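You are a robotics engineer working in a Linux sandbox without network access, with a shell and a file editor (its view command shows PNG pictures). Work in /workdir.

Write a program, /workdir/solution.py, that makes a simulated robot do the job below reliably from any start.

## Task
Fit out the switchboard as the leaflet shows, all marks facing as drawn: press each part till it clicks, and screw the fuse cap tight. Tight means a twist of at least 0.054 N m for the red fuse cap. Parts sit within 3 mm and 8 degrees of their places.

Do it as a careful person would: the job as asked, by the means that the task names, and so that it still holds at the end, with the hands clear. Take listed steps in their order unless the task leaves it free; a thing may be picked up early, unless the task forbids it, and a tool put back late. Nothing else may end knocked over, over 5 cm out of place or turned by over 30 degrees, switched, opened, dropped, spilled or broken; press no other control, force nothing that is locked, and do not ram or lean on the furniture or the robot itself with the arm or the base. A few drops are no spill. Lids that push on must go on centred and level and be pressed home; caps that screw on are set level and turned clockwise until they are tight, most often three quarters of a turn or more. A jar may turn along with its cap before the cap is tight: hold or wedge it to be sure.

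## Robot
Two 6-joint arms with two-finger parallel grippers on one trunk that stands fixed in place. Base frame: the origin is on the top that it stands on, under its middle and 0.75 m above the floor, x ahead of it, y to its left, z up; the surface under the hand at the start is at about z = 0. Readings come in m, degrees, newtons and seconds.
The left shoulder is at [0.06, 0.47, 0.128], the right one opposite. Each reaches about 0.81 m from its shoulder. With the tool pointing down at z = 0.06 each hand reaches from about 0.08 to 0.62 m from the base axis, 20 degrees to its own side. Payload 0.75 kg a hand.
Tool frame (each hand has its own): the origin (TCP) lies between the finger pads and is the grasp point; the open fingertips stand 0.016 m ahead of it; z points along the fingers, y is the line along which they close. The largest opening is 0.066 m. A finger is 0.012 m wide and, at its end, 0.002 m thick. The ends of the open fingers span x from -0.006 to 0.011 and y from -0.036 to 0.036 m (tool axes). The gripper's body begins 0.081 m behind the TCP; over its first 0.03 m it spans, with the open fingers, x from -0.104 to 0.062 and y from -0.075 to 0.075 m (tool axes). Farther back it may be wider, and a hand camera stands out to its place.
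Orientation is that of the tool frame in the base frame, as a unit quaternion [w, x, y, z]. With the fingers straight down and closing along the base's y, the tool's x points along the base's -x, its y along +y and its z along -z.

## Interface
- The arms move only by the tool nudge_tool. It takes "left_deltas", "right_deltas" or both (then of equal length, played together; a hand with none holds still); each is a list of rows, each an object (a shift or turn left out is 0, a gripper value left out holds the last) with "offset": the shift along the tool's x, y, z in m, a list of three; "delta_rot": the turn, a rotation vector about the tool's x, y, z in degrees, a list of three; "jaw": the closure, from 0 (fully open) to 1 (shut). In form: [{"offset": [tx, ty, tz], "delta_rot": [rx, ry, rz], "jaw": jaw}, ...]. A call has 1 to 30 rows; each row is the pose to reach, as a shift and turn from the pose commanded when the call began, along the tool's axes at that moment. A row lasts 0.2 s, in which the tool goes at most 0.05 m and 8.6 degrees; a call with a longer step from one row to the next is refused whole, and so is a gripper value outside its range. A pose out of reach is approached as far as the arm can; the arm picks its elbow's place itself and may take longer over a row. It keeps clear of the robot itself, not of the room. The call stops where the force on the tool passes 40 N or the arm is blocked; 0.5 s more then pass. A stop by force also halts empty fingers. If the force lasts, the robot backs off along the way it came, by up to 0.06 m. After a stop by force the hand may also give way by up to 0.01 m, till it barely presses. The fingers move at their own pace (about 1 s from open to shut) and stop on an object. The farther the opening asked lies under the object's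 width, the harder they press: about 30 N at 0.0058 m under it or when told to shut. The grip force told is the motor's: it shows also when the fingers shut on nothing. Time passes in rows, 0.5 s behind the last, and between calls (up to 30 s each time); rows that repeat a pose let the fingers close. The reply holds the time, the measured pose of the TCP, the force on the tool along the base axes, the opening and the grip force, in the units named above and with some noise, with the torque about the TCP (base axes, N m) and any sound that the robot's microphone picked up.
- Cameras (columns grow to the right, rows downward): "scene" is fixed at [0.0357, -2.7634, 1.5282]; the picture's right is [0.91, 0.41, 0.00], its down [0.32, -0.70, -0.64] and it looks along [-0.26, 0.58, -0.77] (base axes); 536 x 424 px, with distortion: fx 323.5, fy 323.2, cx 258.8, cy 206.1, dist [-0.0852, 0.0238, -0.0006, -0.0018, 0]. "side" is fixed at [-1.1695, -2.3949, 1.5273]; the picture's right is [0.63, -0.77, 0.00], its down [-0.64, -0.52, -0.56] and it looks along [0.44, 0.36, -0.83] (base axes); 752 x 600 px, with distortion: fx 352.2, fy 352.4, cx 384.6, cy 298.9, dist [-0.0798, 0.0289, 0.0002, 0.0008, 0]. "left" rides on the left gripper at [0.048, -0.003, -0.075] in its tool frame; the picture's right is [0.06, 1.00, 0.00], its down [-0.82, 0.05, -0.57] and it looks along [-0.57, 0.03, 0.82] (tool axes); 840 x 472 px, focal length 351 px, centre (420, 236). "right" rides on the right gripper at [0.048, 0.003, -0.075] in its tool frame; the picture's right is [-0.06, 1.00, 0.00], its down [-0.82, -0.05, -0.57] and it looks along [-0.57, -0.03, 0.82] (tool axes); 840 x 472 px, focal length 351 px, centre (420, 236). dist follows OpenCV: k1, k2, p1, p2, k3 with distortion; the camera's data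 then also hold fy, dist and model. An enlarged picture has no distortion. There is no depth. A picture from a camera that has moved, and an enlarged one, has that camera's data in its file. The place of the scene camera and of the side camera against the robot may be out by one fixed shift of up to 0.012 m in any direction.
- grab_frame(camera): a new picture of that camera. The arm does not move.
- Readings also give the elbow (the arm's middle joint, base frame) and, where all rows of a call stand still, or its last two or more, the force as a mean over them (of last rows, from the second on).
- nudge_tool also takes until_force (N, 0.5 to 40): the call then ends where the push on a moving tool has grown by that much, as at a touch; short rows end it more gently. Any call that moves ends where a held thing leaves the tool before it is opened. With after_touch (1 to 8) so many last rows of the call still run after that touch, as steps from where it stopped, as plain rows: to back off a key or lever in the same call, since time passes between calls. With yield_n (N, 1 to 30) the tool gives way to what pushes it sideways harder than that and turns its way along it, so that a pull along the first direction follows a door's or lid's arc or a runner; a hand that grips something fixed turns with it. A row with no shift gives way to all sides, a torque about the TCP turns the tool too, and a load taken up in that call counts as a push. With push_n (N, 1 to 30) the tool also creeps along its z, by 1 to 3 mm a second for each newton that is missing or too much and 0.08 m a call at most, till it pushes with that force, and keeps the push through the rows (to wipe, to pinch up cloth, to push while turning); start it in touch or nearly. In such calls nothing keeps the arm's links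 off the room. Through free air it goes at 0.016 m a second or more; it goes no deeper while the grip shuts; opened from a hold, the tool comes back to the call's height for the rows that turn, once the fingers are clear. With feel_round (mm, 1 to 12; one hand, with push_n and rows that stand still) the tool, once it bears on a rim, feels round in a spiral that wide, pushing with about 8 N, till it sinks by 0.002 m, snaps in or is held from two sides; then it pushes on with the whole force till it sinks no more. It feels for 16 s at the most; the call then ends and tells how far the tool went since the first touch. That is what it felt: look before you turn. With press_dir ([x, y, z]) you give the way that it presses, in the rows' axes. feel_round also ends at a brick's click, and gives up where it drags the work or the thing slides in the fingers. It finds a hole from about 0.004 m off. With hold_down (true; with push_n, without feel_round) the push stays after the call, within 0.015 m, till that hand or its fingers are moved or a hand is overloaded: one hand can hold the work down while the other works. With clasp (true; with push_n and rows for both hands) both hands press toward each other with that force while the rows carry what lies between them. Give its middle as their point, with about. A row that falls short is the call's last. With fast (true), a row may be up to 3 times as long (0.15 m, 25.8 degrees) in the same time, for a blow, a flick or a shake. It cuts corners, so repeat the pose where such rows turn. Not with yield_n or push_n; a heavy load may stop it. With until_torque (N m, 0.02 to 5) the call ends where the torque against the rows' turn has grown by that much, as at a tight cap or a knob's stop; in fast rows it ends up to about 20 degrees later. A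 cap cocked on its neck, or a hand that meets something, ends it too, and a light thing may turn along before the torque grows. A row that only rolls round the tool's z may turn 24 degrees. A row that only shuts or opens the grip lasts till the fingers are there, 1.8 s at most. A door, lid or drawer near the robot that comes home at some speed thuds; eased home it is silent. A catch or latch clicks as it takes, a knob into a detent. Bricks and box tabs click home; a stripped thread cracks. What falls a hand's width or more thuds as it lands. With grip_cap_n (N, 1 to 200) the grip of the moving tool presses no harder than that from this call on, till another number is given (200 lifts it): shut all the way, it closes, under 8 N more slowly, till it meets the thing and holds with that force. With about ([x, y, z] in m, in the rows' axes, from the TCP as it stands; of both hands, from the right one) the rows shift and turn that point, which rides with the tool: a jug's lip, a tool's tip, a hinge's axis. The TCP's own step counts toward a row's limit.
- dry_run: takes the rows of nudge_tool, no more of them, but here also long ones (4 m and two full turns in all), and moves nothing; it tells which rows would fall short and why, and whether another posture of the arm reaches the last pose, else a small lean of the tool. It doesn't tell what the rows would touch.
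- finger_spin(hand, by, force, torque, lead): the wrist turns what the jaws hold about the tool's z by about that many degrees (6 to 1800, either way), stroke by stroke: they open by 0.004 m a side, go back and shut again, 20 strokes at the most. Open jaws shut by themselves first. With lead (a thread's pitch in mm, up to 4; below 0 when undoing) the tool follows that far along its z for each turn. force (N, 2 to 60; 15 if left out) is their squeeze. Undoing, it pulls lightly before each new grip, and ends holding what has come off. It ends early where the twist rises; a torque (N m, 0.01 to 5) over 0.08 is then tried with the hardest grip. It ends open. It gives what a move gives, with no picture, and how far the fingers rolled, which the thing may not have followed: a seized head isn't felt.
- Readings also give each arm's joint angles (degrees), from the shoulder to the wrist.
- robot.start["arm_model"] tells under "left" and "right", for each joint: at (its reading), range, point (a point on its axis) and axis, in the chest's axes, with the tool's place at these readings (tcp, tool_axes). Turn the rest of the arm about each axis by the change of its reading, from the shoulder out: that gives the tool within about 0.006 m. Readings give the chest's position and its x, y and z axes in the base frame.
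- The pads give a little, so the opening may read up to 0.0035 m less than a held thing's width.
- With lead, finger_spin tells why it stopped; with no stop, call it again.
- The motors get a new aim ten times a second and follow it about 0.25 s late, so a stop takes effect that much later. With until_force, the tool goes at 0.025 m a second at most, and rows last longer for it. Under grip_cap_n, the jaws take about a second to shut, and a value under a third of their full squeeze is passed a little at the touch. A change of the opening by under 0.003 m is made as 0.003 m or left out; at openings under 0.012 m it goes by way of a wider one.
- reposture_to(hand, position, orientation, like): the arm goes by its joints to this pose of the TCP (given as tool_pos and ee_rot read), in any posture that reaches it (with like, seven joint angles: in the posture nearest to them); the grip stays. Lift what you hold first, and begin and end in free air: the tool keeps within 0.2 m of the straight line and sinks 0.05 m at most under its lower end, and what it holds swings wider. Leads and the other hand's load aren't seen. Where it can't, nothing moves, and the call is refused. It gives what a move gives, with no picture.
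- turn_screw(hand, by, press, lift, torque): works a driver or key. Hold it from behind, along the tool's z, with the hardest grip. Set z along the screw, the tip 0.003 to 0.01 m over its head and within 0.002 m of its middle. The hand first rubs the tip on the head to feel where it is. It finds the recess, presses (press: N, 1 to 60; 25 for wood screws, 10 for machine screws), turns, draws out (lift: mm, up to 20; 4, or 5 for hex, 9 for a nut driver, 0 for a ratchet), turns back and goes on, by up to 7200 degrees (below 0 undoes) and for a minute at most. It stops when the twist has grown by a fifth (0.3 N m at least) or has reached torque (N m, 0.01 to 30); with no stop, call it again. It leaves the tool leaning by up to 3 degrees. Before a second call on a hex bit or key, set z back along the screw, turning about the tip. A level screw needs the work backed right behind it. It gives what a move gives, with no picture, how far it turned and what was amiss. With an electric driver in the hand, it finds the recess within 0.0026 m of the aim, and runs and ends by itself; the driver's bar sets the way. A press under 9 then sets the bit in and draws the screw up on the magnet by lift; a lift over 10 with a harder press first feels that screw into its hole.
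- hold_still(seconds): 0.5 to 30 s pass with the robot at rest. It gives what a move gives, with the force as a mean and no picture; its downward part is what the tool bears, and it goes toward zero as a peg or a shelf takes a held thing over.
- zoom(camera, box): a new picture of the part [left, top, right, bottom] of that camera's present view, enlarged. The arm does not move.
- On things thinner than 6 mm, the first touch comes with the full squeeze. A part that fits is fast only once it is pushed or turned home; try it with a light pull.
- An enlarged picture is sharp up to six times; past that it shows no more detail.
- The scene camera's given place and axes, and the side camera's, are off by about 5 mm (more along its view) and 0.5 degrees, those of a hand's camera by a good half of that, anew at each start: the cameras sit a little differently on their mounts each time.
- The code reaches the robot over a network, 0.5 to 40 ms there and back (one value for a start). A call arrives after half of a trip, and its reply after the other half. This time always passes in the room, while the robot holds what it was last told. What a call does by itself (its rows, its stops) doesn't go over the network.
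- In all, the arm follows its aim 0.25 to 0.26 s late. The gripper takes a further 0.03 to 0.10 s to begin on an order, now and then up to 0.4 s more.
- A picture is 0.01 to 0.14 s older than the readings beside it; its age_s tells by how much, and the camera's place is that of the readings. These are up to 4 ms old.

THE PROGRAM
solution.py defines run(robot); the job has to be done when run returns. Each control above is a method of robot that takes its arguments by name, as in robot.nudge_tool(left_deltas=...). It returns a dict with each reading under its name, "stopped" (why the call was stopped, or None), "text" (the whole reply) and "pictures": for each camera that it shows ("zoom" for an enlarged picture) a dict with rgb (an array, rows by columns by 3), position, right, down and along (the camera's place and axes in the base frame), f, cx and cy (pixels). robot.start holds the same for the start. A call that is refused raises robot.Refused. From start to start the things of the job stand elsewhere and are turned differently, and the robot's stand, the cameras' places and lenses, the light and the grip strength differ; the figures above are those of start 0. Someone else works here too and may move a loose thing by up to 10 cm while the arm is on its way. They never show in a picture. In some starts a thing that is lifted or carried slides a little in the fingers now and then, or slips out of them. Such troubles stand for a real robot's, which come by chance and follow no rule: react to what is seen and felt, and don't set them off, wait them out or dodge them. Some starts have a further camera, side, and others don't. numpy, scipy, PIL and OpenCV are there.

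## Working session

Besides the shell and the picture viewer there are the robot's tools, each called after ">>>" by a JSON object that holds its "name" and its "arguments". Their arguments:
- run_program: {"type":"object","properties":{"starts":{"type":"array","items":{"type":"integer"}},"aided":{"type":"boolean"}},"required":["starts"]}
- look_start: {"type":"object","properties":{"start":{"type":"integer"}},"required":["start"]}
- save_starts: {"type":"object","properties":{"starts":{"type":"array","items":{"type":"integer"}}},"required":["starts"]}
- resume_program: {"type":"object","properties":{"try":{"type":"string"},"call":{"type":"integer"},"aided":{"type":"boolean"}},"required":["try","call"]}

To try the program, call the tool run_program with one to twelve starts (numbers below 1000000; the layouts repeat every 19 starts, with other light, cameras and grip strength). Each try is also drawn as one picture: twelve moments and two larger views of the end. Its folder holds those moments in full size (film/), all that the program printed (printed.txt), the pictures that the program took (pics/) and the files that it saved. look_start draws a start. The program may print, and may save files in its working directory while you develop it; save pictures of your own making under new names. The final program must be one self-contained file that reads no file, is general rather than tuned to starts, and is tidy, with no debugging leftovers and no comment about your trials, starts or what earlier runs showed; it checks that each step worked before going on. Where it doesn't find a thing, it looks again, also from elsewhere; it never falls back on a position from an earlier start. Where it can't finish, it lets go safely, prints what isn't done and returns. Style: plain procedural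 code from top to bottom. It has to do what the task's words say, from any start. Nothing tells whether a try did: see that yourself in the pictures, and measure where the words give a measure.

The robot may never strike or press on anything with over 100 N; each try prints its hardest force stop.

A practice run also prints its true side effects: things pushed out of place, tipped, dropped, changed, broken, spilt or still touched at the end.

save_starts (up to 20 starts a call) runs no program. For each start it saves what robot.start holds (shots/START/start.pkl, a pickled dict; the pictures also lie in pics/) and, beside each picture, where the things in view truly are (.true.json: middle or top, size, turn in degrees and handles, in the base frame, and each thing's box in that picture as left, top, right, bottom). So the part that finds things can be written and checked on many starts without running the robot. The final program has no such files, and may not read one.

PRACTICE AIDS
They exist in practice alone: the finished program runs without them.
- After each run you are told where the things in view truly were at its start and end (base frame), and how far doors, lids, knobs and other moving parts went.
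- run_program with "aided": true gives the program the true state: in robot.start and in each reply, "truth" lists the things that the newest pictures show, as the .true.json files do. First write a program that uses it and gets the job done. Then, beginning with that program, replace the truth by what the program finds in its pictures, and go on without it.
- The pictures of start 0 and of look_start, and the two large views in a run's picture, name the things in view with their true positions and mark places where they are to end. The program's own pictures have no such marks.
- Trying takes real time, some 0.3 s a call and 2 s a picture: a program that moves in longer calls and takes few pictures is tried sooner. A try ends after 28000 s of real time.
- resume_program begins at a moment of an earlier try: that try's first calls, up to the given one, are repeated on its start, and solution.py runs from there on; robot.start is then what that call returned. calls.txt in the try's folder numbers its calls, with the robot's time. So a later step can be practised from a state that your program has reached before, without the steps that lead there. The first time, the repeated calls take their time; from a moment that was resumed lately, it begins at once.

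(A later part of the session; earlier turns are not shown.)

>>> {"name": "run_program", "arguments": {"starts": [112,113,114,115,116,117,118,119]}}

```text
start 112: the program ran to its end; ended at 141 s after 89 calls; force stops 0; side effects: none; picture: runs/023_start112/film.png
truly, at the start (base frame, m): ceramic fuse link middle [0.264, 0.135, 0.028], turned -90.0 degrees; white switch middle [0.206, -0.353, 0.023], turned -31.0 degrees; white switch middle [0.431, -0.395, 0.023], turned 37.0 degrees; white switch middle [0.187, -0.126, 0.018], turned -163.0 degrees; white switch middle [0.339, -0.41, 0.023], turned -173.0 degrees; white switch middle [0.484, -0.195, 0.023], turned 82.0 degrees; white switch middle [0.306, -0.469, 0.023], turned 177.0 degrees; fan regulator middle [0.465, 0.058, 0.032], turned 47.0 degrees; orange pilot lamp middle [0.174, -0.042, 0.015], turned 156.0 degrees; black fuse holder middle [0.418, -0.492, 0.019], turned -90.0 degrees; grey blank middle [0.296, -0.24, 0.023], turned 7.0 degrees; green bell push middle [0.286, -0.34, 0.023], turned -108.0 degrees; blue charging port middle [0.191, -0.258, 0.018], turned -168.0 degrees; red switch middle [0.381, -0.266, 0.023], turned -144.0 degrees; three-pin outlet middle [0.47, -0.019, 0.027], turned 176.0 degrees; gold cover frame middle [0.394, 0.245, 0.03], turned -90.0 degrees
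truly, at the end (base frame, m): ceramic fuse link middle [0.264, 0.135, 0.028], turned -90.0 degrees; white switch middle [0.206, -0.353, 0.023], turned -31.0 degrees; white switch middle [0.431, -0.395, 0.023], turned 37.0 degrees; white switch middle [0.187, -0.126, 0.018], turned -163.0 degrees; white switch middle [0.339, -0.41, 0.023], turned -173.0 degrees; white switch middle [0.484, -0.195, 0.023], turned 82.0 degrees; white switch middle [0.306, -0.469, 0.023], turned 177.0 degrees; fan regulator middle [0.465, 0.058, 0.032], turned 47.0 degrees; orange pilot lamp middle [0.174, -0.042, 0.015], turned 156.0 degrees; black fuse holder middle [0.418, -0.492, 0.019], turned -90.0 degrees; grey blank middle [0.296, -0.24, 0.023], turned 7.0 degrees; green bell push middle [0.286, -0.34, 0.023], turned -108.0 degrees; blue charging port middle [0.191, -0.258, 0.018], turned -168.0 degrees; red switch middle [0.381, -0.266, 0.023], turned -144.0 degrees; three-pin outlet middle [0.47, -0.019, 0.027], turned 176.0 degrees; gold cover frame middle [0.394, 0.245, 0.03], turned -90.0 degrees
Not done: white switch, white switch, white switch, white switch, white switch, white switch, regulator, lamp, fuse holder, blank, bell push, charging port, red switch, outlet, cover, fuse link, fuse cap, knob

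start 113: the program ran to its end; ended at 1821 s after 880 calls; force stops 0; side effects: none; picture: runs/023_start113/film.png
truly, at the start (base frame, m): ceramic fuse link middle [0.264, 0.285, 0.028], turned -90.0 degrees; white switch middle [0.217, -0.149, 0.023], turned 55.0 degrees; white switch middle [0.269, -0.101, 0.023], turned 93.0 degrees; white switch middle [0.4, -0.33, 0.023], turned -42.0 degrees; white switch middle [0.241, -0.24, 0.023], turned -119.0 degrees; white switch middle [0.439, -0.08, 0.029], turned -93.0 degrees; white switch middle [0.389, -0.143, 0.023], turned 8.0 degrees; fan regulator middle [0.471, -0.019, 0.032], turned -153.0 degrees; orange pilot lamp middle [0.456, -0.319, 0.023], turned 129.0 degrees; black fuse holder middle [0.217, -0.312, 0.023], turned -144.0 degrees; grey blank middle [0.489, -0.13, 0.023], turned -74.0 degrees; green bell push middle [0.458, -0.242, 0.023], turned -147.0 degrees; blue charging port middle [0.533, -0.199, 0.016], turned 0.0 degrees; red switch middle [0.341, -0.051, 0.023], turned -54.0 degrees; three-pin outlet middle [0.48, 0.108, 0.027], turned -41.0 degrees; gold cover frame middle [0.394, 0.395, 0.03], turned -90.0 degrees
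truly, at the end (base frame, m): ceramic fuse link middle [0.264, 0.285, 0.028], turned -90.0 degrees; white switch middle [0.373, 0.121, 0.056], turned -90.0 degrees; white switch middle [0.373, 0.166, 0.056], turned -90.0 degrees; white switch middle [0.374, 0.076, 0.056], turned -90.0 degrees; white switch middle [0.373, 0.099, 0.056], turned -90.0 degrees; white switch middle [0.373, 0.189, 0.056], turned -90.0 degrees; white switch middle [0.373, 0.144, 0.056], turned -90.0 degrees; fan regulator middle [0.373, 0.042, 0.058], turned -90.0 degrees; orange pilot lamp middle [0.296, 0.189, 0.053], turned 90.0 degrees; black fuse holder middle [0.295, 0.166, 0.057], turned -90.0 degrees; grey blank middle [0.165, -0.007, 0.015], turned -48.0 degrees; green bell push middle [0.24, -0.216, 0.023], turned -150.0 degrees; blue charging port middle [0.533, -0.199, 0.016], turned 0.0 degrees; red switch middle [0.164, -0.155, 0.011], turned 170.0 degrees; three-pin outlet middle [0.48, 0.108, 0.027], turned -41.0 degrees; gold cover frame middle [0.394, 0.395, 0.03], turned -90.0 degrees
Not done: blank, bell push, charging port, red switch, outlet, cover, fuse link, fuse cap, knob

start 114: the program ran to its end; ended at 2457 s after 1434 calls; force stops 0; side effects: none; picture: runs/023_start114/film.png
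truly, at the start (base frame, m): white switch middle [0.483, -0.247, 0.023], turned -61.0 degrees; white switch middle [0.38, -0.336, 0.023], turned 68.0 degrees; white switch middle [0.456, -0.447, 0.018], turned -107.0 degrees; white switch middle [0.292, -0.426, 0.023], turned -15.0 degrees; white switch middle [0.417, -0.149, 0.023], turned 34.0 degrees; white switch middle [0.539, -0.312, 0.011], turned 2.0 degrees; fan regulator middle [0.479, 0.06, 0.032], turned -88.0 degrees; orange pilot lamp middle [0.208, -0.245, 0.023], turned -143.0 degrees; black fuse holder middle [0.53, -0.399, 0.017], turned 0.0 degrees; grey blank middle [0.316, -0.227, 0.023], turned 36.0 degrees; green bell push middle [0.188, -0.367, 0.018], turned -165.0 degrees; blue charging port middle [0.394, -0.231, 0.023], turned -176.0 degrees; red switch middle [0.352, -0.161, 0.023], turned 154.0 degrees; three-pin outlet middle [0.462, -0.01, 0.027], turned 155.0 degrees; gold cover frame middle [0.394, 0.295, 0.03], turned -90.0 degrees; red fuse cap middle [0.272, 0.355, 0.022], turned 112.0 degrees
truly, at the end (base frame, m): ceramic fuse link middle [0.264, 0.185, 0.028], turned -90.0 degrees; white switch middle [0.385, 0.124, 0.073], turned -71.0 degrees; white switch middle [0.374, 0.043, 0.056], turned -90.0 degrees; white switch middle [0.456, -0.447, 0.018], turned -107.0 degrees; white switch middle [0.174, 0.217, 0.017], turned -88.0 degrees; white switch middle [0.374, 0.088, 0.056], turned -90.0 degrees; white switch middle [0.374, 0.065, 0.055], turned -90.0 degrees; fan regulator middle [0.479, 0.06, 0.032], turned -88.0 degrees; orange pilot lamp middle [0.208, -0.245, 0.023], turned -143.0 degrees; black fuse holder middle [0.531, -0.399, 0.017], turned 0.0 degrees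; grey blank middle [0.316, -0.227, 0.023], turned 36.0 degrees; green bell push middle [0.188, -0.367, 0.018], turned -165.0 degrees; blue charging port middle [0.394, -0.231, 0.023], turned -176.0 degrees; red switch middle [0.352, -0.161, 0.023], turned 154.0 degrees; three-pin outlet middle [0.462, -0.01, 0.027], turned 155.0 degrees; gold cover frame middle [0.394, 0.295, 0.03], turned -90.0 degrees
Not done: white switch, white switch, white switch, white switch, regulator, lamp, fuse holder, blank, bell push, charging port, red switch, outlet, cover, fuse link, fuse cap, knob

start 115: the program ran to its end; ended at 5975 s after 2646 calls; force stops 0; side effects: none; picture: runs/023_start115/film.png
truly, at the start (base frame, m): ceramic fuse link middle [0.264, 0.185, 0.028], turned -90.0 degrees; white switch middle [0.491, -0.291, 0.023], turned 6.0 degrees; white switch middle [0.208, -0.249, 0.023], turned -41.0 degrees; white switch middle [0.262, -0.146, 0.023], turned -63.0 degrees; white switch middle [0.549, -0.381, 0.015], turned -1.0 degrees; white switch middle [0.483, -0.018, 0.023], turned -178.0 degrees; white switch middle [0.456, -0.421, 0.023], turned 108.0 degrees; fan regulator middle [0.459, 0.113, 0.032], turned -34.0 degrees; orange pilot lamp middle [0.314, -0.233, 0.023], turned -136.0 degrees; black fuse holder middle [0.469, -0.37, 0.023], turned -56.0 degrees; grey blank middle [0.291, -0.348, 0.023], turned 91.0 degrees; green bell push middle [0.322, -0.405, 0.023], turned -38.0 degrees; blue charging port middle [0.395, -0.429, 0.023], turned -157.0 degrees; red switch middle [0.338, -0.153, 0.023], turned -37.0 degrees; three-pin outlet middle [0.466, -0.089, 0.027], turned 18.0 degrees; gold cover frame middle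 [0.394, 0.295, 0.03], turned -90.0 degrees
truly, at the end (base frame, m): ceramic fuse link middle [0.264, 0.185, 0.028], turned -90.0 degrees; white switch middle [0.374, 0.022, 0.056], turned -90.0 degrees; white switch middle [0.374, 0.044, 0.056], turned -90.0 degrees; white switch middle [0.374, 0.089, 0.056], turned -90.0 degrees; white switch middle [0.358, 0.033, 0.08], turned -142.0 degrees; white switch middle [0.374, 0.067, 0.056], turned -90.0 degrees; white switch middle [0.374, -0.001, 0.056], turned -90.0 degrees; fan regulator middle [0.374, -0.058, 0.058], turned -90.0 degrees; orange pilot lamp middle [0.296, 0.09, 0.054], turned -90.0 degrees; black fuse holder middle [0.296, 0.067, 0.058], turned -90.0 degrees; grey blank middle [0.373, -0.023, 0.053], turned 90.0 degrees; green bell push middle [0.322, -0.405, 0.023], turned -38.0 degrees; blue charging port middle [0.395, -0.429, 0.023], turned -157.0 degrees; red switch middle [0.24, -0.181, 0.023], turned -10.0 degrees; three-pin outlet middle [0.466, -0.089, 0.027], turned 18.0 degrees; gold cover frame middle [0.394, 0.295, 0.03], turned -90.0 degrees
Not done: blank, bell push, charging port, red switch, outlet, cover, fuse link, fuse cap, knob

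start 116: the program ran to its end; ended at 1983 s after 981 calls; force stops 0; side effects: none; picture: runs/023_start116/film.png
truly, at the start (base frame, m): white switch middle [0.365, -0.233, 0.023], turned 22.0 degrees; white switch middle [0.19, -0.308, 0.018], turned 180.0 degrees; white switch middle [0.277, -0.326, 0.023], turned 73.0 degrees; white switch middle [0.219, -0.048, 0.023], turned 81.0 degrees; white switch middle [0.482, -0.063, 0.023], turned 173.0 degrees; white switch middle [0.333, -0.315, 0.023], turned -25.0 degrees; fan regulator middle [0.472, 0.214, 0.032], turned 14.0 degrees; orange pilot lamp middle [0.48, -0.325, 0.023], turned 62.0 degrees; black fuse holder middle [0.217, -0.106, 0.023], turned -127.0 degrees; grey blank middle [0.413, -0.321, 0.023], turned 34.0 degrees; green bell push middle [0.523, -0.205, 0.02], turned -11.0 degrees; blue charging port middle [0.279, -0.13, 0.023], turned -88.0 degrees; red switch middle [0.359, -0.08, 0.029], turned 89.0 degrees; three-pin outlet middle [0.471, 0.014, 0.027], turned -169.0 degrees; gold cover frame middle [0.394, 0.395, 0.03], turned -90.0 degrees; blue regulator knob middle [0.184, 0.316, 0.008], turned -13.0 degrees
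truly, at the end (base frame, m): white switch middle [0.374, 0.121, 0.056], turned -90.0 degrees; white switch middle [0.374, 0.166, 0.056], turned -90.0 degrees; white switch middle [0.374, 0.076, 0.055], turned -90.0 degrees; white switch middle [0.374, 0.189, 0.056], turned -90.0 degrees; white switch middle [0.374, 0.144, 0.056], turned -90.0 degrees; white switch middle [0.374, 0.098, 0.056], turned -90.0 degrees; fan regulator middle [0.373, 0.042, 0.058], turned -90.0 degrees; orange pilot lamp middle [0.296, 0.189, 0.054], turned -90.0 degrees; black fuse holder middle [0.296, 0.166, 0.058], turned -92.0 degrees; grey blank middle [0.296, 0.144, 0.054], turned -90.0 degrees; green bell push middle [0.296, 0.121, 0.055], turned 90.0 degrees; blue charging port middle [0.296, 0.098, 0.054], turned -90.0 degrees; red switch middle [0.296, 0.076, 0.056], turned -90.0 degrees; three-pin outlet middle [0.295, 0.042, 0.053], turned -90.0 degrees; gold cover frame middle [0.334, 0.11, 0.06], turned 90.0 degrees; red fuse cap middle [0.296, 0.166, 0.081], turned -172.0 degrees
All parts are fitted and the fuse cap is tight.

start 117: the program ran to its end; ended at 4408 s after 1961 calls; force stops 0; side effects: none; picture: runs/023_start117/film.png
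truly, at the start (base frame, m): ceramic fuse link middle [0.264, 0.285, 0.028], turned -90.0 degrees; white switch middle [0.354, -0.288, 0.023], turned -107.0 degrees; white switch middle [0.24, -0.046, 0.023], turned 179.0 degrees; white switch middle [0.511, -0.192, 0.023], turned -12.0 degrees; white switch middle [0.343, -0.125, 0.023], turned -130.0 degrees; white switch middle [0.408, -0.08, 0.023], turned -164.0 degrees; white switch middle [0.454, -0.137, 0.023], turned 19.0 degrees; fan regulator middle [0.455, 0.123, 0.032], turned -90.0 degrees; black fuse holder middle [0.381, -0.176, 0.023], turned 89.0 degrees; grey blank middle [0.256, -0.32, 0.023], turned 59.0 degrees; green bell push middle [0.287, -0.274, 0.023], turned 97.0 degrees; blue charging port middle [0.505, -0.272, 0.023], turned 95.0 degrees; red switch middle [0.332, -0.055, 0.023], turned 1.0 degrees; three-pin outlet middle [0.465, 0.001, 0.027], turned 179.0 degrees; gold cover frame middle [0.394, 0.395, 0.03], turned -90.0 degrees; red fuse cap middle [0.208, 0.291, 0.021], turned -125.0 degrees
truly, at the end (base frame, m): ceramic fuse link middle [0.264, 0.285, 0.028], turned -90.0 degrees; white switch middle [0.373, 0.099, 0.056], turned -90.0 degrees; white switch middle [0.373, 0.121, 0.056], turned -90.0 degrees; white switch middle [0.373, 0.166, 0.056], turned -90.0 degrees; white switch middle [0.373, 0.076, 0.056], turned -90.0 degrees; white switch middle [0.373, 0.144, 0.056], turned -90.0 degrees; white switch middle [0.373, 0.189, 0.056], turned -90.0 degrees; fan regulator middle [0.373, 0.042, 0.058], turned -90.0 degrees; orange pilot lamp middle [0.295, 0.189, 0.054], turned -90.0 degrees; black fuse holder middle [0.287, 0.12, 0.075], turned -98.0 degrees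; grey blank middle [0.256, -0.32, 0.023], turned 59.0 degrees; green bell push middle [0.287, -0.275, 0.023], turned 98.0 degrees; blue charging port middle [0.505, -0.272, 0.023], turned 95.0 degrees; red switch middle [0.332, -0.055, 0.023], turned 1.0 degrees; three-pin outlet middle [0.465, 0.001, 0.027], turned 179.0 degrees; gold cover frame middle [0.394, 0.395, 0.03], turned -90.0 degrees
Not done: fuse holder, blank, bell push, charging port, red switch, outlet, cover, fuse link, fuse cap, knob

start 118: the program ran to its end; ended at 3501 s after 1561 calls; force stops 0; side effects: none; picture: runs/023_start118/film.png
truly, at the start (base frame, m): white switch middle [0.498, -0.311, 0.023], turned -173.0 degrees; white switch middle [0.312, -0.157, 0.023], turned -147.0 degrees; white switch middle [0.277, -0.346, 0.023], turned -94.0 degrees; white switch middle [0.184, -0.102, 0.015], turned 168.0 degrees; white switch middle [0.48, 0.016, 0.023], turned -12.0 degrees; white switch middle [0.37, -0.218, 0.023], turned -6.0 degrees; fan regulator middle [0.454, 0.135, 0.032], turned 170.0 degrees; orange pilot lamp middle [0.306, -0.427, 0.023], turned -64.0 degrees; black fuse holder middle [0.447, -0.391, 0.023], turned 6.0 degrees; grey blank middle [0.241, -0.207, 0.023], turned 2.0 degrees; green bell push middle [0.543, -0.399, 0.016], turned 16.0 degrees; blue charging port middle [0.231, -0.281, 0.023], turned 38.0 degrees; red switch middle [0.381, -0.146, 0.023], turned 160.0 degrees; three-pin outlet middle [0.465, -0.052, 0.027], turned -79.0 degrees; gold cover frame middle [0.394, 0.295, 0.03], turned -90.0 degrees; red fuse cap middle [0.283, 0.378, 0.022], turned 176.0 degrees
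truly, at the end (base frame, m): ceramic fuse link middle [0.265, 0.185, 0.028], turned -90.0 degrees; white switch middle [0.375, 0.043, 0.056], turned -90.0 degrees; white switch middle [0.375, 0.066, 0.056], turned -90.0 degrees; white switch middle [0.374, 0.02, 0.056], turned -90.0 degrees; white switch middle [0.375, -0.002, 0.056], turned -90.0 degrees; white switch middle [0.375, 0.088, 0.056], turned -91.0 degrees; white switch middle [0.336, 0.088, 0.067], turned -1.0 degrees; fan regulator middle [0.374, -0.059, 0.058], turned -90.0 degrees; orange pilot lamp middle [0.295, 0.088, 0.063], turned -90.0 degrees; black fuse holder middle [0.162, -0.061, 0.019], turned -69.0 degrees; grey blank middle [0.374, -0.025, 0.053], turned 90.0 degrees; green bell push middle [0.148, -0.21, 0.011], turned -30.0 degrees; blue charging port middle [0.232, -0.281, 0.023], turned 38.0 degrees; red switch middle [0.382, -0.146, 0.023], turned 160.0 degrees; three-pin outlet middle [0.465, -0.052, 0.027], turned -79.0 degrees; gold cover frame middle [0.394, 0.295, 0.03], turned -90.0 degrees
Not done: lamp, fuse holder, blank, bell push, charging port, red switch, outlet, cover, fuse link, fuse cap, knob

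start 119: the program ran to its end; ended at 1849 s after 925 calls; force stops 0; side effects: none; picture: runs/023_start119/film.png
truly, at the start (base frame, m): white switch middle [0.206, 0.062, 0.023], turned -81.0 degrees; white switch middle [0.254, -0.343, 0.016], turned -89.0 degrees; white switch middle [0.486, -0.209, 0.023], turned -52.0 degrees; white switch middle [0.207, -0.11, 0.022], turned -179.0 degrees; white switch middle [0.459, -0.079, 0.023], turned -21.0 degrees; white switch middle [0.425, -0.191, 0.023], turned 165.0 degrees; fan regulator middle [0.479, 0.16, 0.032], turned -88.0 degrees; orange pilot lamp middle [0.331, -0.323, 0.023], turned -161.0 degrees; black fuse holder middle [0.274, -0.266, 0.023], turned -117.0 degrees; grey blank middle [0.209, -0.228, 0.023], turned 37.0 degrees; green bell push middle [0.28, -0.157, 0.023], turned -106.0 degrees; blue charging port middle [0.497, -0.138, 0.023], turned 117.0 degrees; red switch middle [0.375, -0.111, 0.023], turned -37.0 degrees; three-pin outlet middle [0.463, 0.08, 0.027], turned 72.0 degrees; gold cover frame middle [0.394, 0.395, 0.03], turned -90.0 degrees; red fuse cap middle [0.169, 0.304, 0.01], turned -118.0 degrees
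truly, at the end (base frame, m): ceramic fuse link middle [0.264, 0.285, 0.028], turned -90.0 degrees; white switch middle [0.374, 0.189, 0.056], turned -90.0 degrees; white switch middle [0.374, 0.099, 0.056], turned -90.0 degrees; white switch middle [0.374, 0.121, 0.056], turned -90.0 degrees; white switch middle [0.374, 0.166, 0.055], turned -90.0 degrees; white switch middle [0.438, 0.132, 0.033], turned -174.0 degrees; white switch middle [0.374, 0.144, 0.056], turned -90.0 degrees; fan regulator middle [0.165, -0.004, 0.02], turned -100.0 degrees; orange pilot lamp middle [0.331, -0.323, 0.023], turned -161.0 degrees; black fuse holder middle [0.274, -0.266, 0.023], turned -117.0 degrees; grey blank middle [0.21, -0.228, 0.023], turned 37.0 degrees; green bell push middle [0.28, -0.157, 0.023], turned -106.0 degrees; blue charging port middle [0.497, -0.138, 0.023], turned 117.0 degrees; red switch middle [0.375, -0.111, 0.023], turned -37.0 degrees; three-pin outlet middle [0.119, -0.095, 0.015], turned 30.0 degrees; gold cover frame middle [0.394, 0.395, 0.03], turned -90.0 degrees
Not done: white switch, regulator, lamp, fuse holder, blank, bell push, charging port, red switch, outlet, cover, fuse link, fuse cap, knob
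```

```bash
cd /workdir; ls; wc -l src/*; ls runs | tail -30
```

```text
dev
lsthings.py
mk.sh
pics
runs
shots
solution.py
src
src_020
src_022
src_old
start0
tile.py
v
   76 src/1_geometry.py
  107 src/2_shapes.py
  174 src/3_arms.py
  200 src/4_vision.py
  228 src/5_motion.py
  391 src/6_finding.py
  137 src/7_handling.py
  455 src/8_job.py
 1768 total
018_start3
019_start3
020_start38
020_start42
020_start45
020_start49
021_start3
021_start42
021_start45
021_start49
022_start100
022_start101
022_start102
022_start103
022_start104
022_start105
022_start106
022_start107
022_start108
022_start109
022_start110
022_start111
023_start112
023_start113
023_start114
023_start115
023_start116
023_start117
023_start118
023_start119
```

```bash
cd /workdir; cat runs/023_start112/notes.txt | cut -c1-220 | tail -60; cat runs/023_start112/printed.txt | tail
```

```text
44 76    !! travel fell short [-21.2  35.1 -58.3  20.8  33.6  18.1]
47 79    !! travel fell short [-21.1  35.6 -63.2  20.1  38.1  16.2]
50 82    !! travel fell short [-20.8  37.  -69.5  19.   43.2  13.4]
68 108    !! travel fell short [ -0.2 -11.4  14.7  -3.1  -8.6 -16. ]
71 112    !! travel fell short [ -0.3  -9.4   7.7  -2.7  -2.  -15.5]
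74 115    !! travel fell short [ -0.3  -7.    0.5  -2.9   3.8 -15.2]
85 133 final #84
87 135 final #87
Not done: white switch, white switch, white switch, white switch, white switch, white switch, regulator, lamp, fuse holder, blank, bell push, charging port, red switch, outlet, cover, fuse link, fuse cap, knob
```

```bash
cd /workdir; cat src/1_geometry.py src/2_shapes.py src/3_arms.py
```

```text
"""Fits out the switchboard: modules, cover, fuse link, fuse cap and knob.

Lengths are in mm and angles in degrees. Poses are 4 x 4 matrices in the job frame: its origin
is on the table under the middle of the case, x points away from the robot, y to its left, z up.
Each arm is calibrated against the case, and every part is measured in the hand cameras.
"""
from types import SimpleNamespace as Record

import cv2
import numpy as np
from scipy.optimize import least_squares
from scipy.spatial.transform import Rotation

X, Y, Z = 0, 1, 2
UP = np.array([0.0, 0.0, 1.0])
job = Record()


# ---------------------------------------------------------------- geometry

def rot(axis, angle):
    """Turn about a coordinate axis; angle may be an array."""
    a = np.radians(angle)
    i, j = (axis + 1) % 3, (axis + 2) % 3
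    T = np.tile(np.eye(4), np.shape(a) + (1, 1))
    T[..., i, i] = T[..., j, j] = np.cos(a)
    T[..., j, i] = np.sin(a)
    T[..., i, j] = -np.sin(a)
    return T


def shift(x=0.0, y=0.0, z=0.0):
    p = np.stack(np.broadcast_arrays(x, y, z), -1)
    T = np.tile(np.eye(4), p.shape[:-1] + (1, 1))
    T[..., :3, 3] = p
    return T


def inverse(T):
    return np.linalg.inv(T)


def apply(T, points):
    return points @ np.swapaxes(T[..., :3, :3], -1, -2) + T[..., None, :3, 3]


def unit(v):
    return v / (length(v)[..., None] + 1e-12)


def length(v):
    return np.linalg.norm(v, axis=-1)


def angle_between(a, b):
    return np.degrees(np.arccos(np.clip((unit(a) * unit(b)).sum(-1), -1, 1)))


def moved(T, step):
    """T shifted by step[:3] and turned about its own origin by the rotation vector step[3:]."""
    T = T.copy()
    T[:3, :3] = Rotation.from_rotvec(np.radians(step[3:])).as_matrix() @ T[:3, :3]
    T[:3, 3] += step[:3]
    return T


def difference(A, B):
    """The step that leads from B to A."""
    turn = Rotation.from_matrix(A[..., :3, :3] @ np.swapaxes(B[..., :3, :3], -1, -2))
    return np.concatenate([A[..., :3, 3] - B[..., :3, 3], np.degrees(turn.as_rotvec())], -1)


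def grid(*ranges):
    return [g.ravel() for g in np.meshgrid(*ranges, indexing="ij")]


# ---------------------------------------------------------------- shapes of the things

PAINTS = {  # a stretch in (log R/G, log G/B), its width, and the range of brightness
    "white": ((-0.04, -0.04), (0.1, 0.17), 0.05, 95, 255), "grey": ((-0.04, -0.04), (0.1, 0.17), 0.05, 70, 205),
    "dark": ((-0.03, -0.04), (0.1, 0.18), 0.06, 0, 110), "black": ((-0.03, -0.04), (0.1, 0.2), 0.06, 0, 75),
    "table": ((-0.07, -0.05), (0.04, 0.09), 0.04, 70, 160), "wood": ((0.12, 0.26), (0.23, 0.42), 0.04, 30, 230),
    "brass": ((0.13, 0.55), (0.27, 0.92), 0.08, 0, 255), "gold": ((0.0, 0.06), (0.1, 0.4), 0.04, 100, 255),
    "orange": ((0.48, 0.33), (0.86, 1.3), 0.11, 0, 255), "red": ((0.45, 0.02), (1.15, 0.32), 0.14, 0, 255),
    "metal": ((-0.04, -0.04), (0.2, 0.35), 0.06, 40, 255), "bore": ((0.0, 0.0), (0.35, 0.9), 0.12, 0, 110),
    "slot": ((0.1, 0.05), (0.5, 0.5), 0.07, 0, 125),
    "green": ((-0.25, 0.25), (-0.7, 0.45), 0.1, 0, 255), "blue": ((-0.06, -0.25), (-0.5, -0.6), 0.08, 0, 255)}
GLOSSY = ("orange", "red", "green", "blue")


def prism(outline, z0, z1, paint, pose=np.eye(4), fillet=0.0, smooth=False):
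    return Record(outline=np.array(outline, float), z0=z0, z1=z1, paint=paint, pose=pose,
                  fillet=fillet, smooth=smooth)


def block(sx, sy, z0, z1, paint, at=(0, 0), **options):
    corners = np.array([[-1, -1], [1, -1], [1, 1], [-1, 1]])
    return prism(corners * [sx / 2, sy / 2] + at, z0, z1, paint, **options)


def disc(diameter, z0, z1, paint, at=(0, 0), **options):
    a = np.arange(20) * np.pi / 10
    return prism(np.c_[np.cos(a), np.sin(a)] * diameter / 2 + at, z0, z1, paint, smooth=True, **options)


def make_shape(solids, spacing=1.5):
    """Bounding planes of convex solids, and points along their edges with the normals on both sides."""
    rows = []
    for s in solids:
        V = np.c_[s.outline, np.zeros(len(s.outline))]
        N = unit(np.cross(np.roll(V, -1, 0) - V, UP))
        R, low, high = s.pose[:3, :3], s.z0 * UP, s.z1 * UP
        normals = np.vstack([N, UP, -UP]) @ R.T
        s.hull = np.c_[normals, np.r_[(N * V).sum(1), s.z1, -s.z0] + normals @ s.pose[:3, 3]]
        s.corners = apply(s.pose, np.vstack([V + low, V + high]))
        s.level = s.corners[:, 2].max()
        for i, (a, b) in enumerate(zip(V, np.roll(V, -1, 0))):
            edges = [(a + high, b + high, N[i], UP, False)]
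            if s.z1 - s.z0 > 0.6:
                edges += [(a + low, b + low, N[i], -UP, False), (a + low, a + high, N[i - 1], N[i], s.smooth)]
            for p, q, n1, n2, smooth in edges:
                count = max(1, round(length(q - p) / spacing))
                for point in apply(s.pose, p + np.outer(np.arange(count) + 0.5, q - p) / count):
                    rows.append(np.r_[point, R @ unit(q - p), R @ n1, R @ n2, smooth, 0 if smooth else s.fillet])
    rows, corners = np.array(rows), np.vstack([s.corners for s in solids])
    return Record(points=rows[:, :3], along=rows[:, 3:6], normal1=rows[:, 6:9], normal2=rows[:, 9:12],
                  smooth=rows[:, 12] > 0, fillet=rows[:, 13], solids=solids, corners=corners,
                  middle=(corners.min(0) + corners.max(0)) / 2)


CASE_TOP, BOARD_TOP = 56.0, 12.0
CASE = shift(z=CASE_TOP)
SLOT_Y = [79.1 - 22.6 * i for i in range(6)] + [-67.8]
ROW_X = 39.0
CASE_SHAPE = make_shape(
    [block(160, 236, -0.5, 0, "grey")]
    + [block(36.6, 19.6 if y > -60 else 42.2, 0, 0.1, "slot", (x, y)) for x in (-ROW_X, ROW_X) for y in SLOT_Y]
    + [disc(8, 0, 0.3, "white", (0, y)) for y in (-106, 106)], spacing=5)


def housing(width, paint):
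    """A module: face slab above z = 0, body and foot below; its mark is toward +x."""
    return [block(45, width, 0, 12, paint, fillet=0.5), block(36, width - 2.6, -16, 0, "dark", fillet=0.4),
            block(33, width - 5.6, -18, -16, "dark", fillet=0.3)]


def rocker(paint, mark):
    tilt = shift(z=14.2) @ rot(Y, -4)
    return [block(35, 17, -3.5, 0, paint, pose=tilt, fillet=0.9), block(4, 11, 0, 0.2, mark, (12, 0), pose=tilt)]


def make_kind(family, solids, marked=True):
    """A part that is not marked may sit any way round that its outline allows."""
    return Record(family=family, shape=make_shape(solids, 6 if family == "cover" else 1.5), marked=marked)


NARROW, WIDE = 21.6, 44.2
KINDS = {
    "white switch": make_kind("narrow", housing(NARROW, "white") + rocker("white", "red")),
    "red switch": make_kind("narrow", housing(NARROW, "white") + rocker("red", "white")),
    "lamp": make_kind("narrow", housing(NARROW, "white") + [block(26, 13, 12, 13.5, "orange", fillet=0.7)], False),
    "bell push": make_kind("narrow", housing(NARROW, "white") + [block(35, 17, 12, 14, "green", fillet=0.9)], False),
    "blank": make_kind("narrow", housing(NARROW, "grey"), False),
    "charging port": make_kind("narrow", housing(NARROW, "blue")
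                               + [block(5, 13, 12, 12.2, "dark", (x, 0)) for x in (-9, 9)], False),
    "fuse holder": make_kind("narrow", housing(NARROW, "black")
                             + [disc(12.4, 12, 19, "brass"), disc(8, 19, 19.1, "bore")], False),
    "outlet": make_kind("wide", housing(WIDE, "white") + [
        disc(d, 12, 12.2, "dark", at) for d, at in ((8.4, (11.4, 0)), (6, (-9.7, 9.5)), (6, (-9.7, -9.5)))]),
    "regulator": make_kind("wide", housing(WIDE, "white") + [disc(6, 12, 21, "grey", fillet=1)] + [
        disc(2.2 + 0.6 * i, 12, 12.2, "blue", 18.5 * rot(Z, 120 - 60 * i)[:2, 0]) for i in range(5)]),
    "knob": make_kind("knob", [disc(28, 0, 16, "blue", fillet=0.8), block(11, 3.2, 16, 16.2, "white", (7, 0)),
                               disc(6.5, -0.1, 0, "black")]),
    "fuse cap": make_kind("cap", [disc(19.5, 0, 24, "red", fillet=0.6)], False),
    "fuse link": make_kind("link", [disc(6, -16, -10, "metal", fillet=0.2), disc(5.8, -10, 10, "white"),
                                    disc(6, 10, 16, "metal", fillet=0.2)], False),
    "link in its stand": make_kind("stand", [disc(17, -16, -4, "wood", fillet=0.4), disc(7.6, -4, -3.9, "black"),
                                             disc(5.8, -4, 10, "white"), disc(6, 10, 16, "metal", fillet=0.2)], False),
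    "cover": make_kind("cover", [block(x, y, 0, 8, "gold", at, fillet=0.4) for x, y, at in (
        (32, 182, (0, 0)), (18, 182, (71, 0)), (18, 182, (-71, 0)), (160, 27, (0, 104.5)), (160, 27, (0, -104.5)))], False),
}


# ---------------------------------------------------------------- arms

UPPER_ARM, FOREARM, HAND, ELBOW_BEND = 305.94, 300.0, 199.6, 11.31
FULL_REACH = UPPER_ARM + FOREARM - 0.01
JOINT_LOW = np.array([-150, -80, 25, -160, 14, -168])
JOINT_HIGH = np.array([150, 66, 165, 160, 116, 168])
FRICTION = np.array([0.2, 0.55, 0.45, 0.1, 0.15, 0.2])
GIVE = np.array([1.33, 0.22, 0.25, 5.5, 1.55, 5.5])  # degrees per N m
OPEN = 66.0
GRIP_POINT = shift(3, 0, 12)
DOWN = rot(Y, 180)


def camera_pose(picture):
    camera = np.eye(4)
    camera[:3] = np.c_[picture["right"], picture["down"], picture["along"], np.multiply(picture["position"], 1000)]
    return camera


def make_arm(name, side):
    picture = job.robot.start["pictures"][name]
    arm = Record(name=name, side=side, shoulder=np.array([60, 470 * side, 128.0]), sights=[], creeps=[], held=None,
                 focal=picture["f"], centre=np.array([picture["cx"], picture["cy"]]) - 0.5,
                 size=np.array(picture["rgb"].shape[1::-1]), command=None)
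    read_arm(arm, job.robot.start)
    arm.nominal_mount = inverse(arm.reading) @ camera_pose(picture)
    set_calibration(arm, np.zeros(17))
    return arm


def set_calibration(arm, p):
    """Joint offsets, the place of the robot's base in the job frame, and the camera's seat."""
    arm.calibration, arm.offset = p, p[:6]
    arm.base = moved(shift(-334, -35), np.r_[p[6:11], 0])
    arm.mount = moved(arm.nominal_mount, p[11:])


def links(arm, q):
    """Frames of upper arm, forearm, wrist and tool in the robot's base frame."""
    q = np.moveaxis(q, -1, 0)
    upper = shift(*arm.shoulder) @ rot(Z, q[0]) @ rot(Y, q[1] + ELBOW_BEND)
    fore = upper @ shift(z=UPPER_ARM) @ rot(Y, q[2] - ELBOW_BEND)
    wrist = fore @ shift(z=FOREARM) @ rot(Z, q[3]) @ rot(Y, q[4])
    return upper, fore, wrist, wrist @ rot(Z, q[5]) @ shift(z=HAND)


def solve_links(arm, T, reach=np.inf):
    """Joint angles, elbow up, for a tool pose in the robot's base frame; NaN where out of reach."""
    w = T[..., :3, 3] - HAND * T[..., :3, 2] - arm.shoulder
    d = np.minimum(length(w), reach)
    slope = np.degrees(np.arctan2(length(w[..., :2]), w[..., 2]))
    with np.errstate(invalid="ignore"):
        upper = slope - np.degrees(np.arccos((UPPER_ARM ** 2 + d * d - FOREARM ** 2) / (2 * UPPER_ARM * d)))
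        fore = slope + np.degrees(np.arccos((FOREARM ** 2 + d * d - UPPER_ARM ** 2) / (2 * FOREARM * d)))
    heading = np.degrees(np.arctan2(w[..., 1], w[..., 0]))
    M = rot(Y, -fore) @ rot(Z, -heading) @ T
    wrist = np.degrees([np.arctan2(M[..., 1, 2], M[..., 0, 2]), np.arccos(np.clip(M[..., 2, 2], -1, 1)),
                        np.arctan2(M[..., 2, 1], -M[..., 2, 0])])
    return np.stack([heading, upper - ELBOW_BEND, fore - upper + ELBOW_BEND, *wrist], -1)


def tool_pose(arm, q=None):
    return arm.base @ links(arm, (arm.q if q is None else q) + arm.offset)[3]


def joints_for(arm, T):
    return solve_links(arm, inverse(arm.base) @ T) - arm.offset


def in_range(q):
    return ((q > JOINT_LOW) & (q < JOINT_HIGH)).all(-1)


def sag(arm, q):
    """How far the soft joints give way under the arm's own weight."""
    upper, fore, wrist, tool = links(arm, q + arm.offset)
    hand = apply(tool, np.array([[-10.0, 0, -125]]))[..., 0, :]

    def lever(frame, axis, point):
        return (np.cross(point - frame[..., :3, 3], -UP * 0.00981 * 0.75) * axis).sum(-1)

    elbow, centre = fore[..., :3, 3], wrist[..., :3, 3]
    across = upper[..., :3, 1]
    torque = [0 * q[..., 0],
              lever(upper, across, hand) + lever(upper, across, 0.4 * elbow + 0.6 * centre)
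              + 0.7 * lever(upper, across, elbow),
              lever(fore, across, hand) + 0.6 * lever(fore, across, centre),
              lever(wrist, fore[..., :3, 2], hand), lever(wrist, wrist[..., :3, 1], hand), 0 * q[..., 0]]
    return np.stack(torque, -1) * [0, 0.15, 0.15, 0.8, 0.45, 0]


def read_arm(arm, reply):
    w, x, y, z = reply[arm.name + "_ee_rot"]
    arm.reading = shift(*np.multiply(reply[arm.name + "_tool_pos"], 1000))
    arm.reading[:3, :3] = Rotation.from_quat([x, y, z, w]).as_matrix()
    arm.q = solve_links(arm, arm.reading, FULL_REACH)
    arm.width = reply[arm.name + "_gripper_width"] * 1000
    arm.force, arm.moment = np.array(reply[arm.name + "_ft_force"]), np.array(reply[arm.name + "_moment"])
    arm.joints = list(reply[arm.name + "_joint angles"])


def act(control, **arguments):
    """Runs a control and takes in what it reports. Tells whether it ran to its end."""
    try:
        reply = getattr(job.robot, control)(**arguments)
    except job.robot.Refused as refusal:
        job.stop = str(refusal)
        note("   !! refused", job.stop)
        return False
    log_reply(control, arguments, reply)
    for arm in job.arms:
        read_arm(arm, reply)
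    heard = str(reply.get("heard"))
    job.clicks += heard.count("snap") + heard.count("click") - heard.count("pop")
    job.stop = reply["stopped"] or ""
    return not job.stop


def anchor(arm):
    """Commands the present pose absolutely, which ends any push and gives the relative rows a known start."""
    command = links(arm, arm.q - sag(arm, arm.q))[3]
    x, y, z, w = Rotation.from_matrix(command[:3, :3]).as_quat().tolist()
    done = act("reposture_to", hand=arm.name, position=(command[:3, 3] / 1000).tolist(), orientation=[w, x, y, z],
               like=arm.joints)
    arm.command = command if done else arm.reading


def nudge(arm, commands, width=None, **options):
    """Plays poses in the robot's base frame as rows. After a stop or a push, the pose commanded is unknown."""
    jaw = {} if width is None else {"jaw": float(np.clip(1 - width / OPEN, 0, 1))}
    rows = [{"offset": (d[:3] / 1000).tolist(), "delta_rot": d[3:].tolist(), **jaw}
            for d in difference(inverse(arm.command) @ np.array(commands), np.eye(4))]
    ran = act("nudge_tool", **{arm.name + "_deltas": rows}, **options)
    arm.command = commands[-1] if ran and "push_n" not in options else None
    return ran


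def stay(arm, rows, width=None, **options):
    if arm.command is None:
        anchor(arm)
    nudge(arm, [arm.command] * rows, width, **options)


def set_jaws(arm, width):
    stay(arm, 1, width)


def send(arm, aims, width=None, **options):
    """Plays joint aims as rows. Tells whether all of them ran."""
    if arm.command is None:
        anchor(arm)
    commands = [arm.command]
    for T in links(arm, aims)[3]:
        step = difference(T, commands[-1])
        count = int(max(length(step[:3]) / 49, length(step[3:]) / 8.4)) + 1
        commands += [moved(commands[-1], step * (k + 1) / count) for k in range(count)]
    return all(nudge(arm, commands[i:i + 30], width, **options) for i in range(1, len(commands), 30))


def follow(arm, path, speed=200.0, width=None, **options):
    """Runs along a dense path of joint angles, easing in and out, against sag and friction."""
    tools = links(arm, path)[3]
    steps = difference(tools[1:], tools[:-1])
    cost = np.maximum(length(steps[:, :3]) / (0.2 * speed), length(steps[:, 3:]) / 7.2)
    clock = np.r_[0, np.cumsum(np.maximum(cost, abs(np.diff(path, axis=0)).max(1) / 10) + 1e-9)]
    count = int(clock[-1]) + 3
    pace = np.minimum(1, np.minimum(np.arange(count) + 1, np.arange(count, 0, -1) - 0.4) / 2)
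    ticks = np.r_[0, np.cumsum(pace)] / pace.sum() * clock[-1]
    q = np.column_stack([np.interp(ticks, clock, joint) for joint in path.T])
    drag = FRICTION * np.tanh(np.diff(q, axis=0) / 0.03)
    aims = q[1:] - sag(arm, q[1:])
    return send(arm, np.vstack([aims + drag, aims[-1] + drag[-1], aims[-1]]), width, **options)
```

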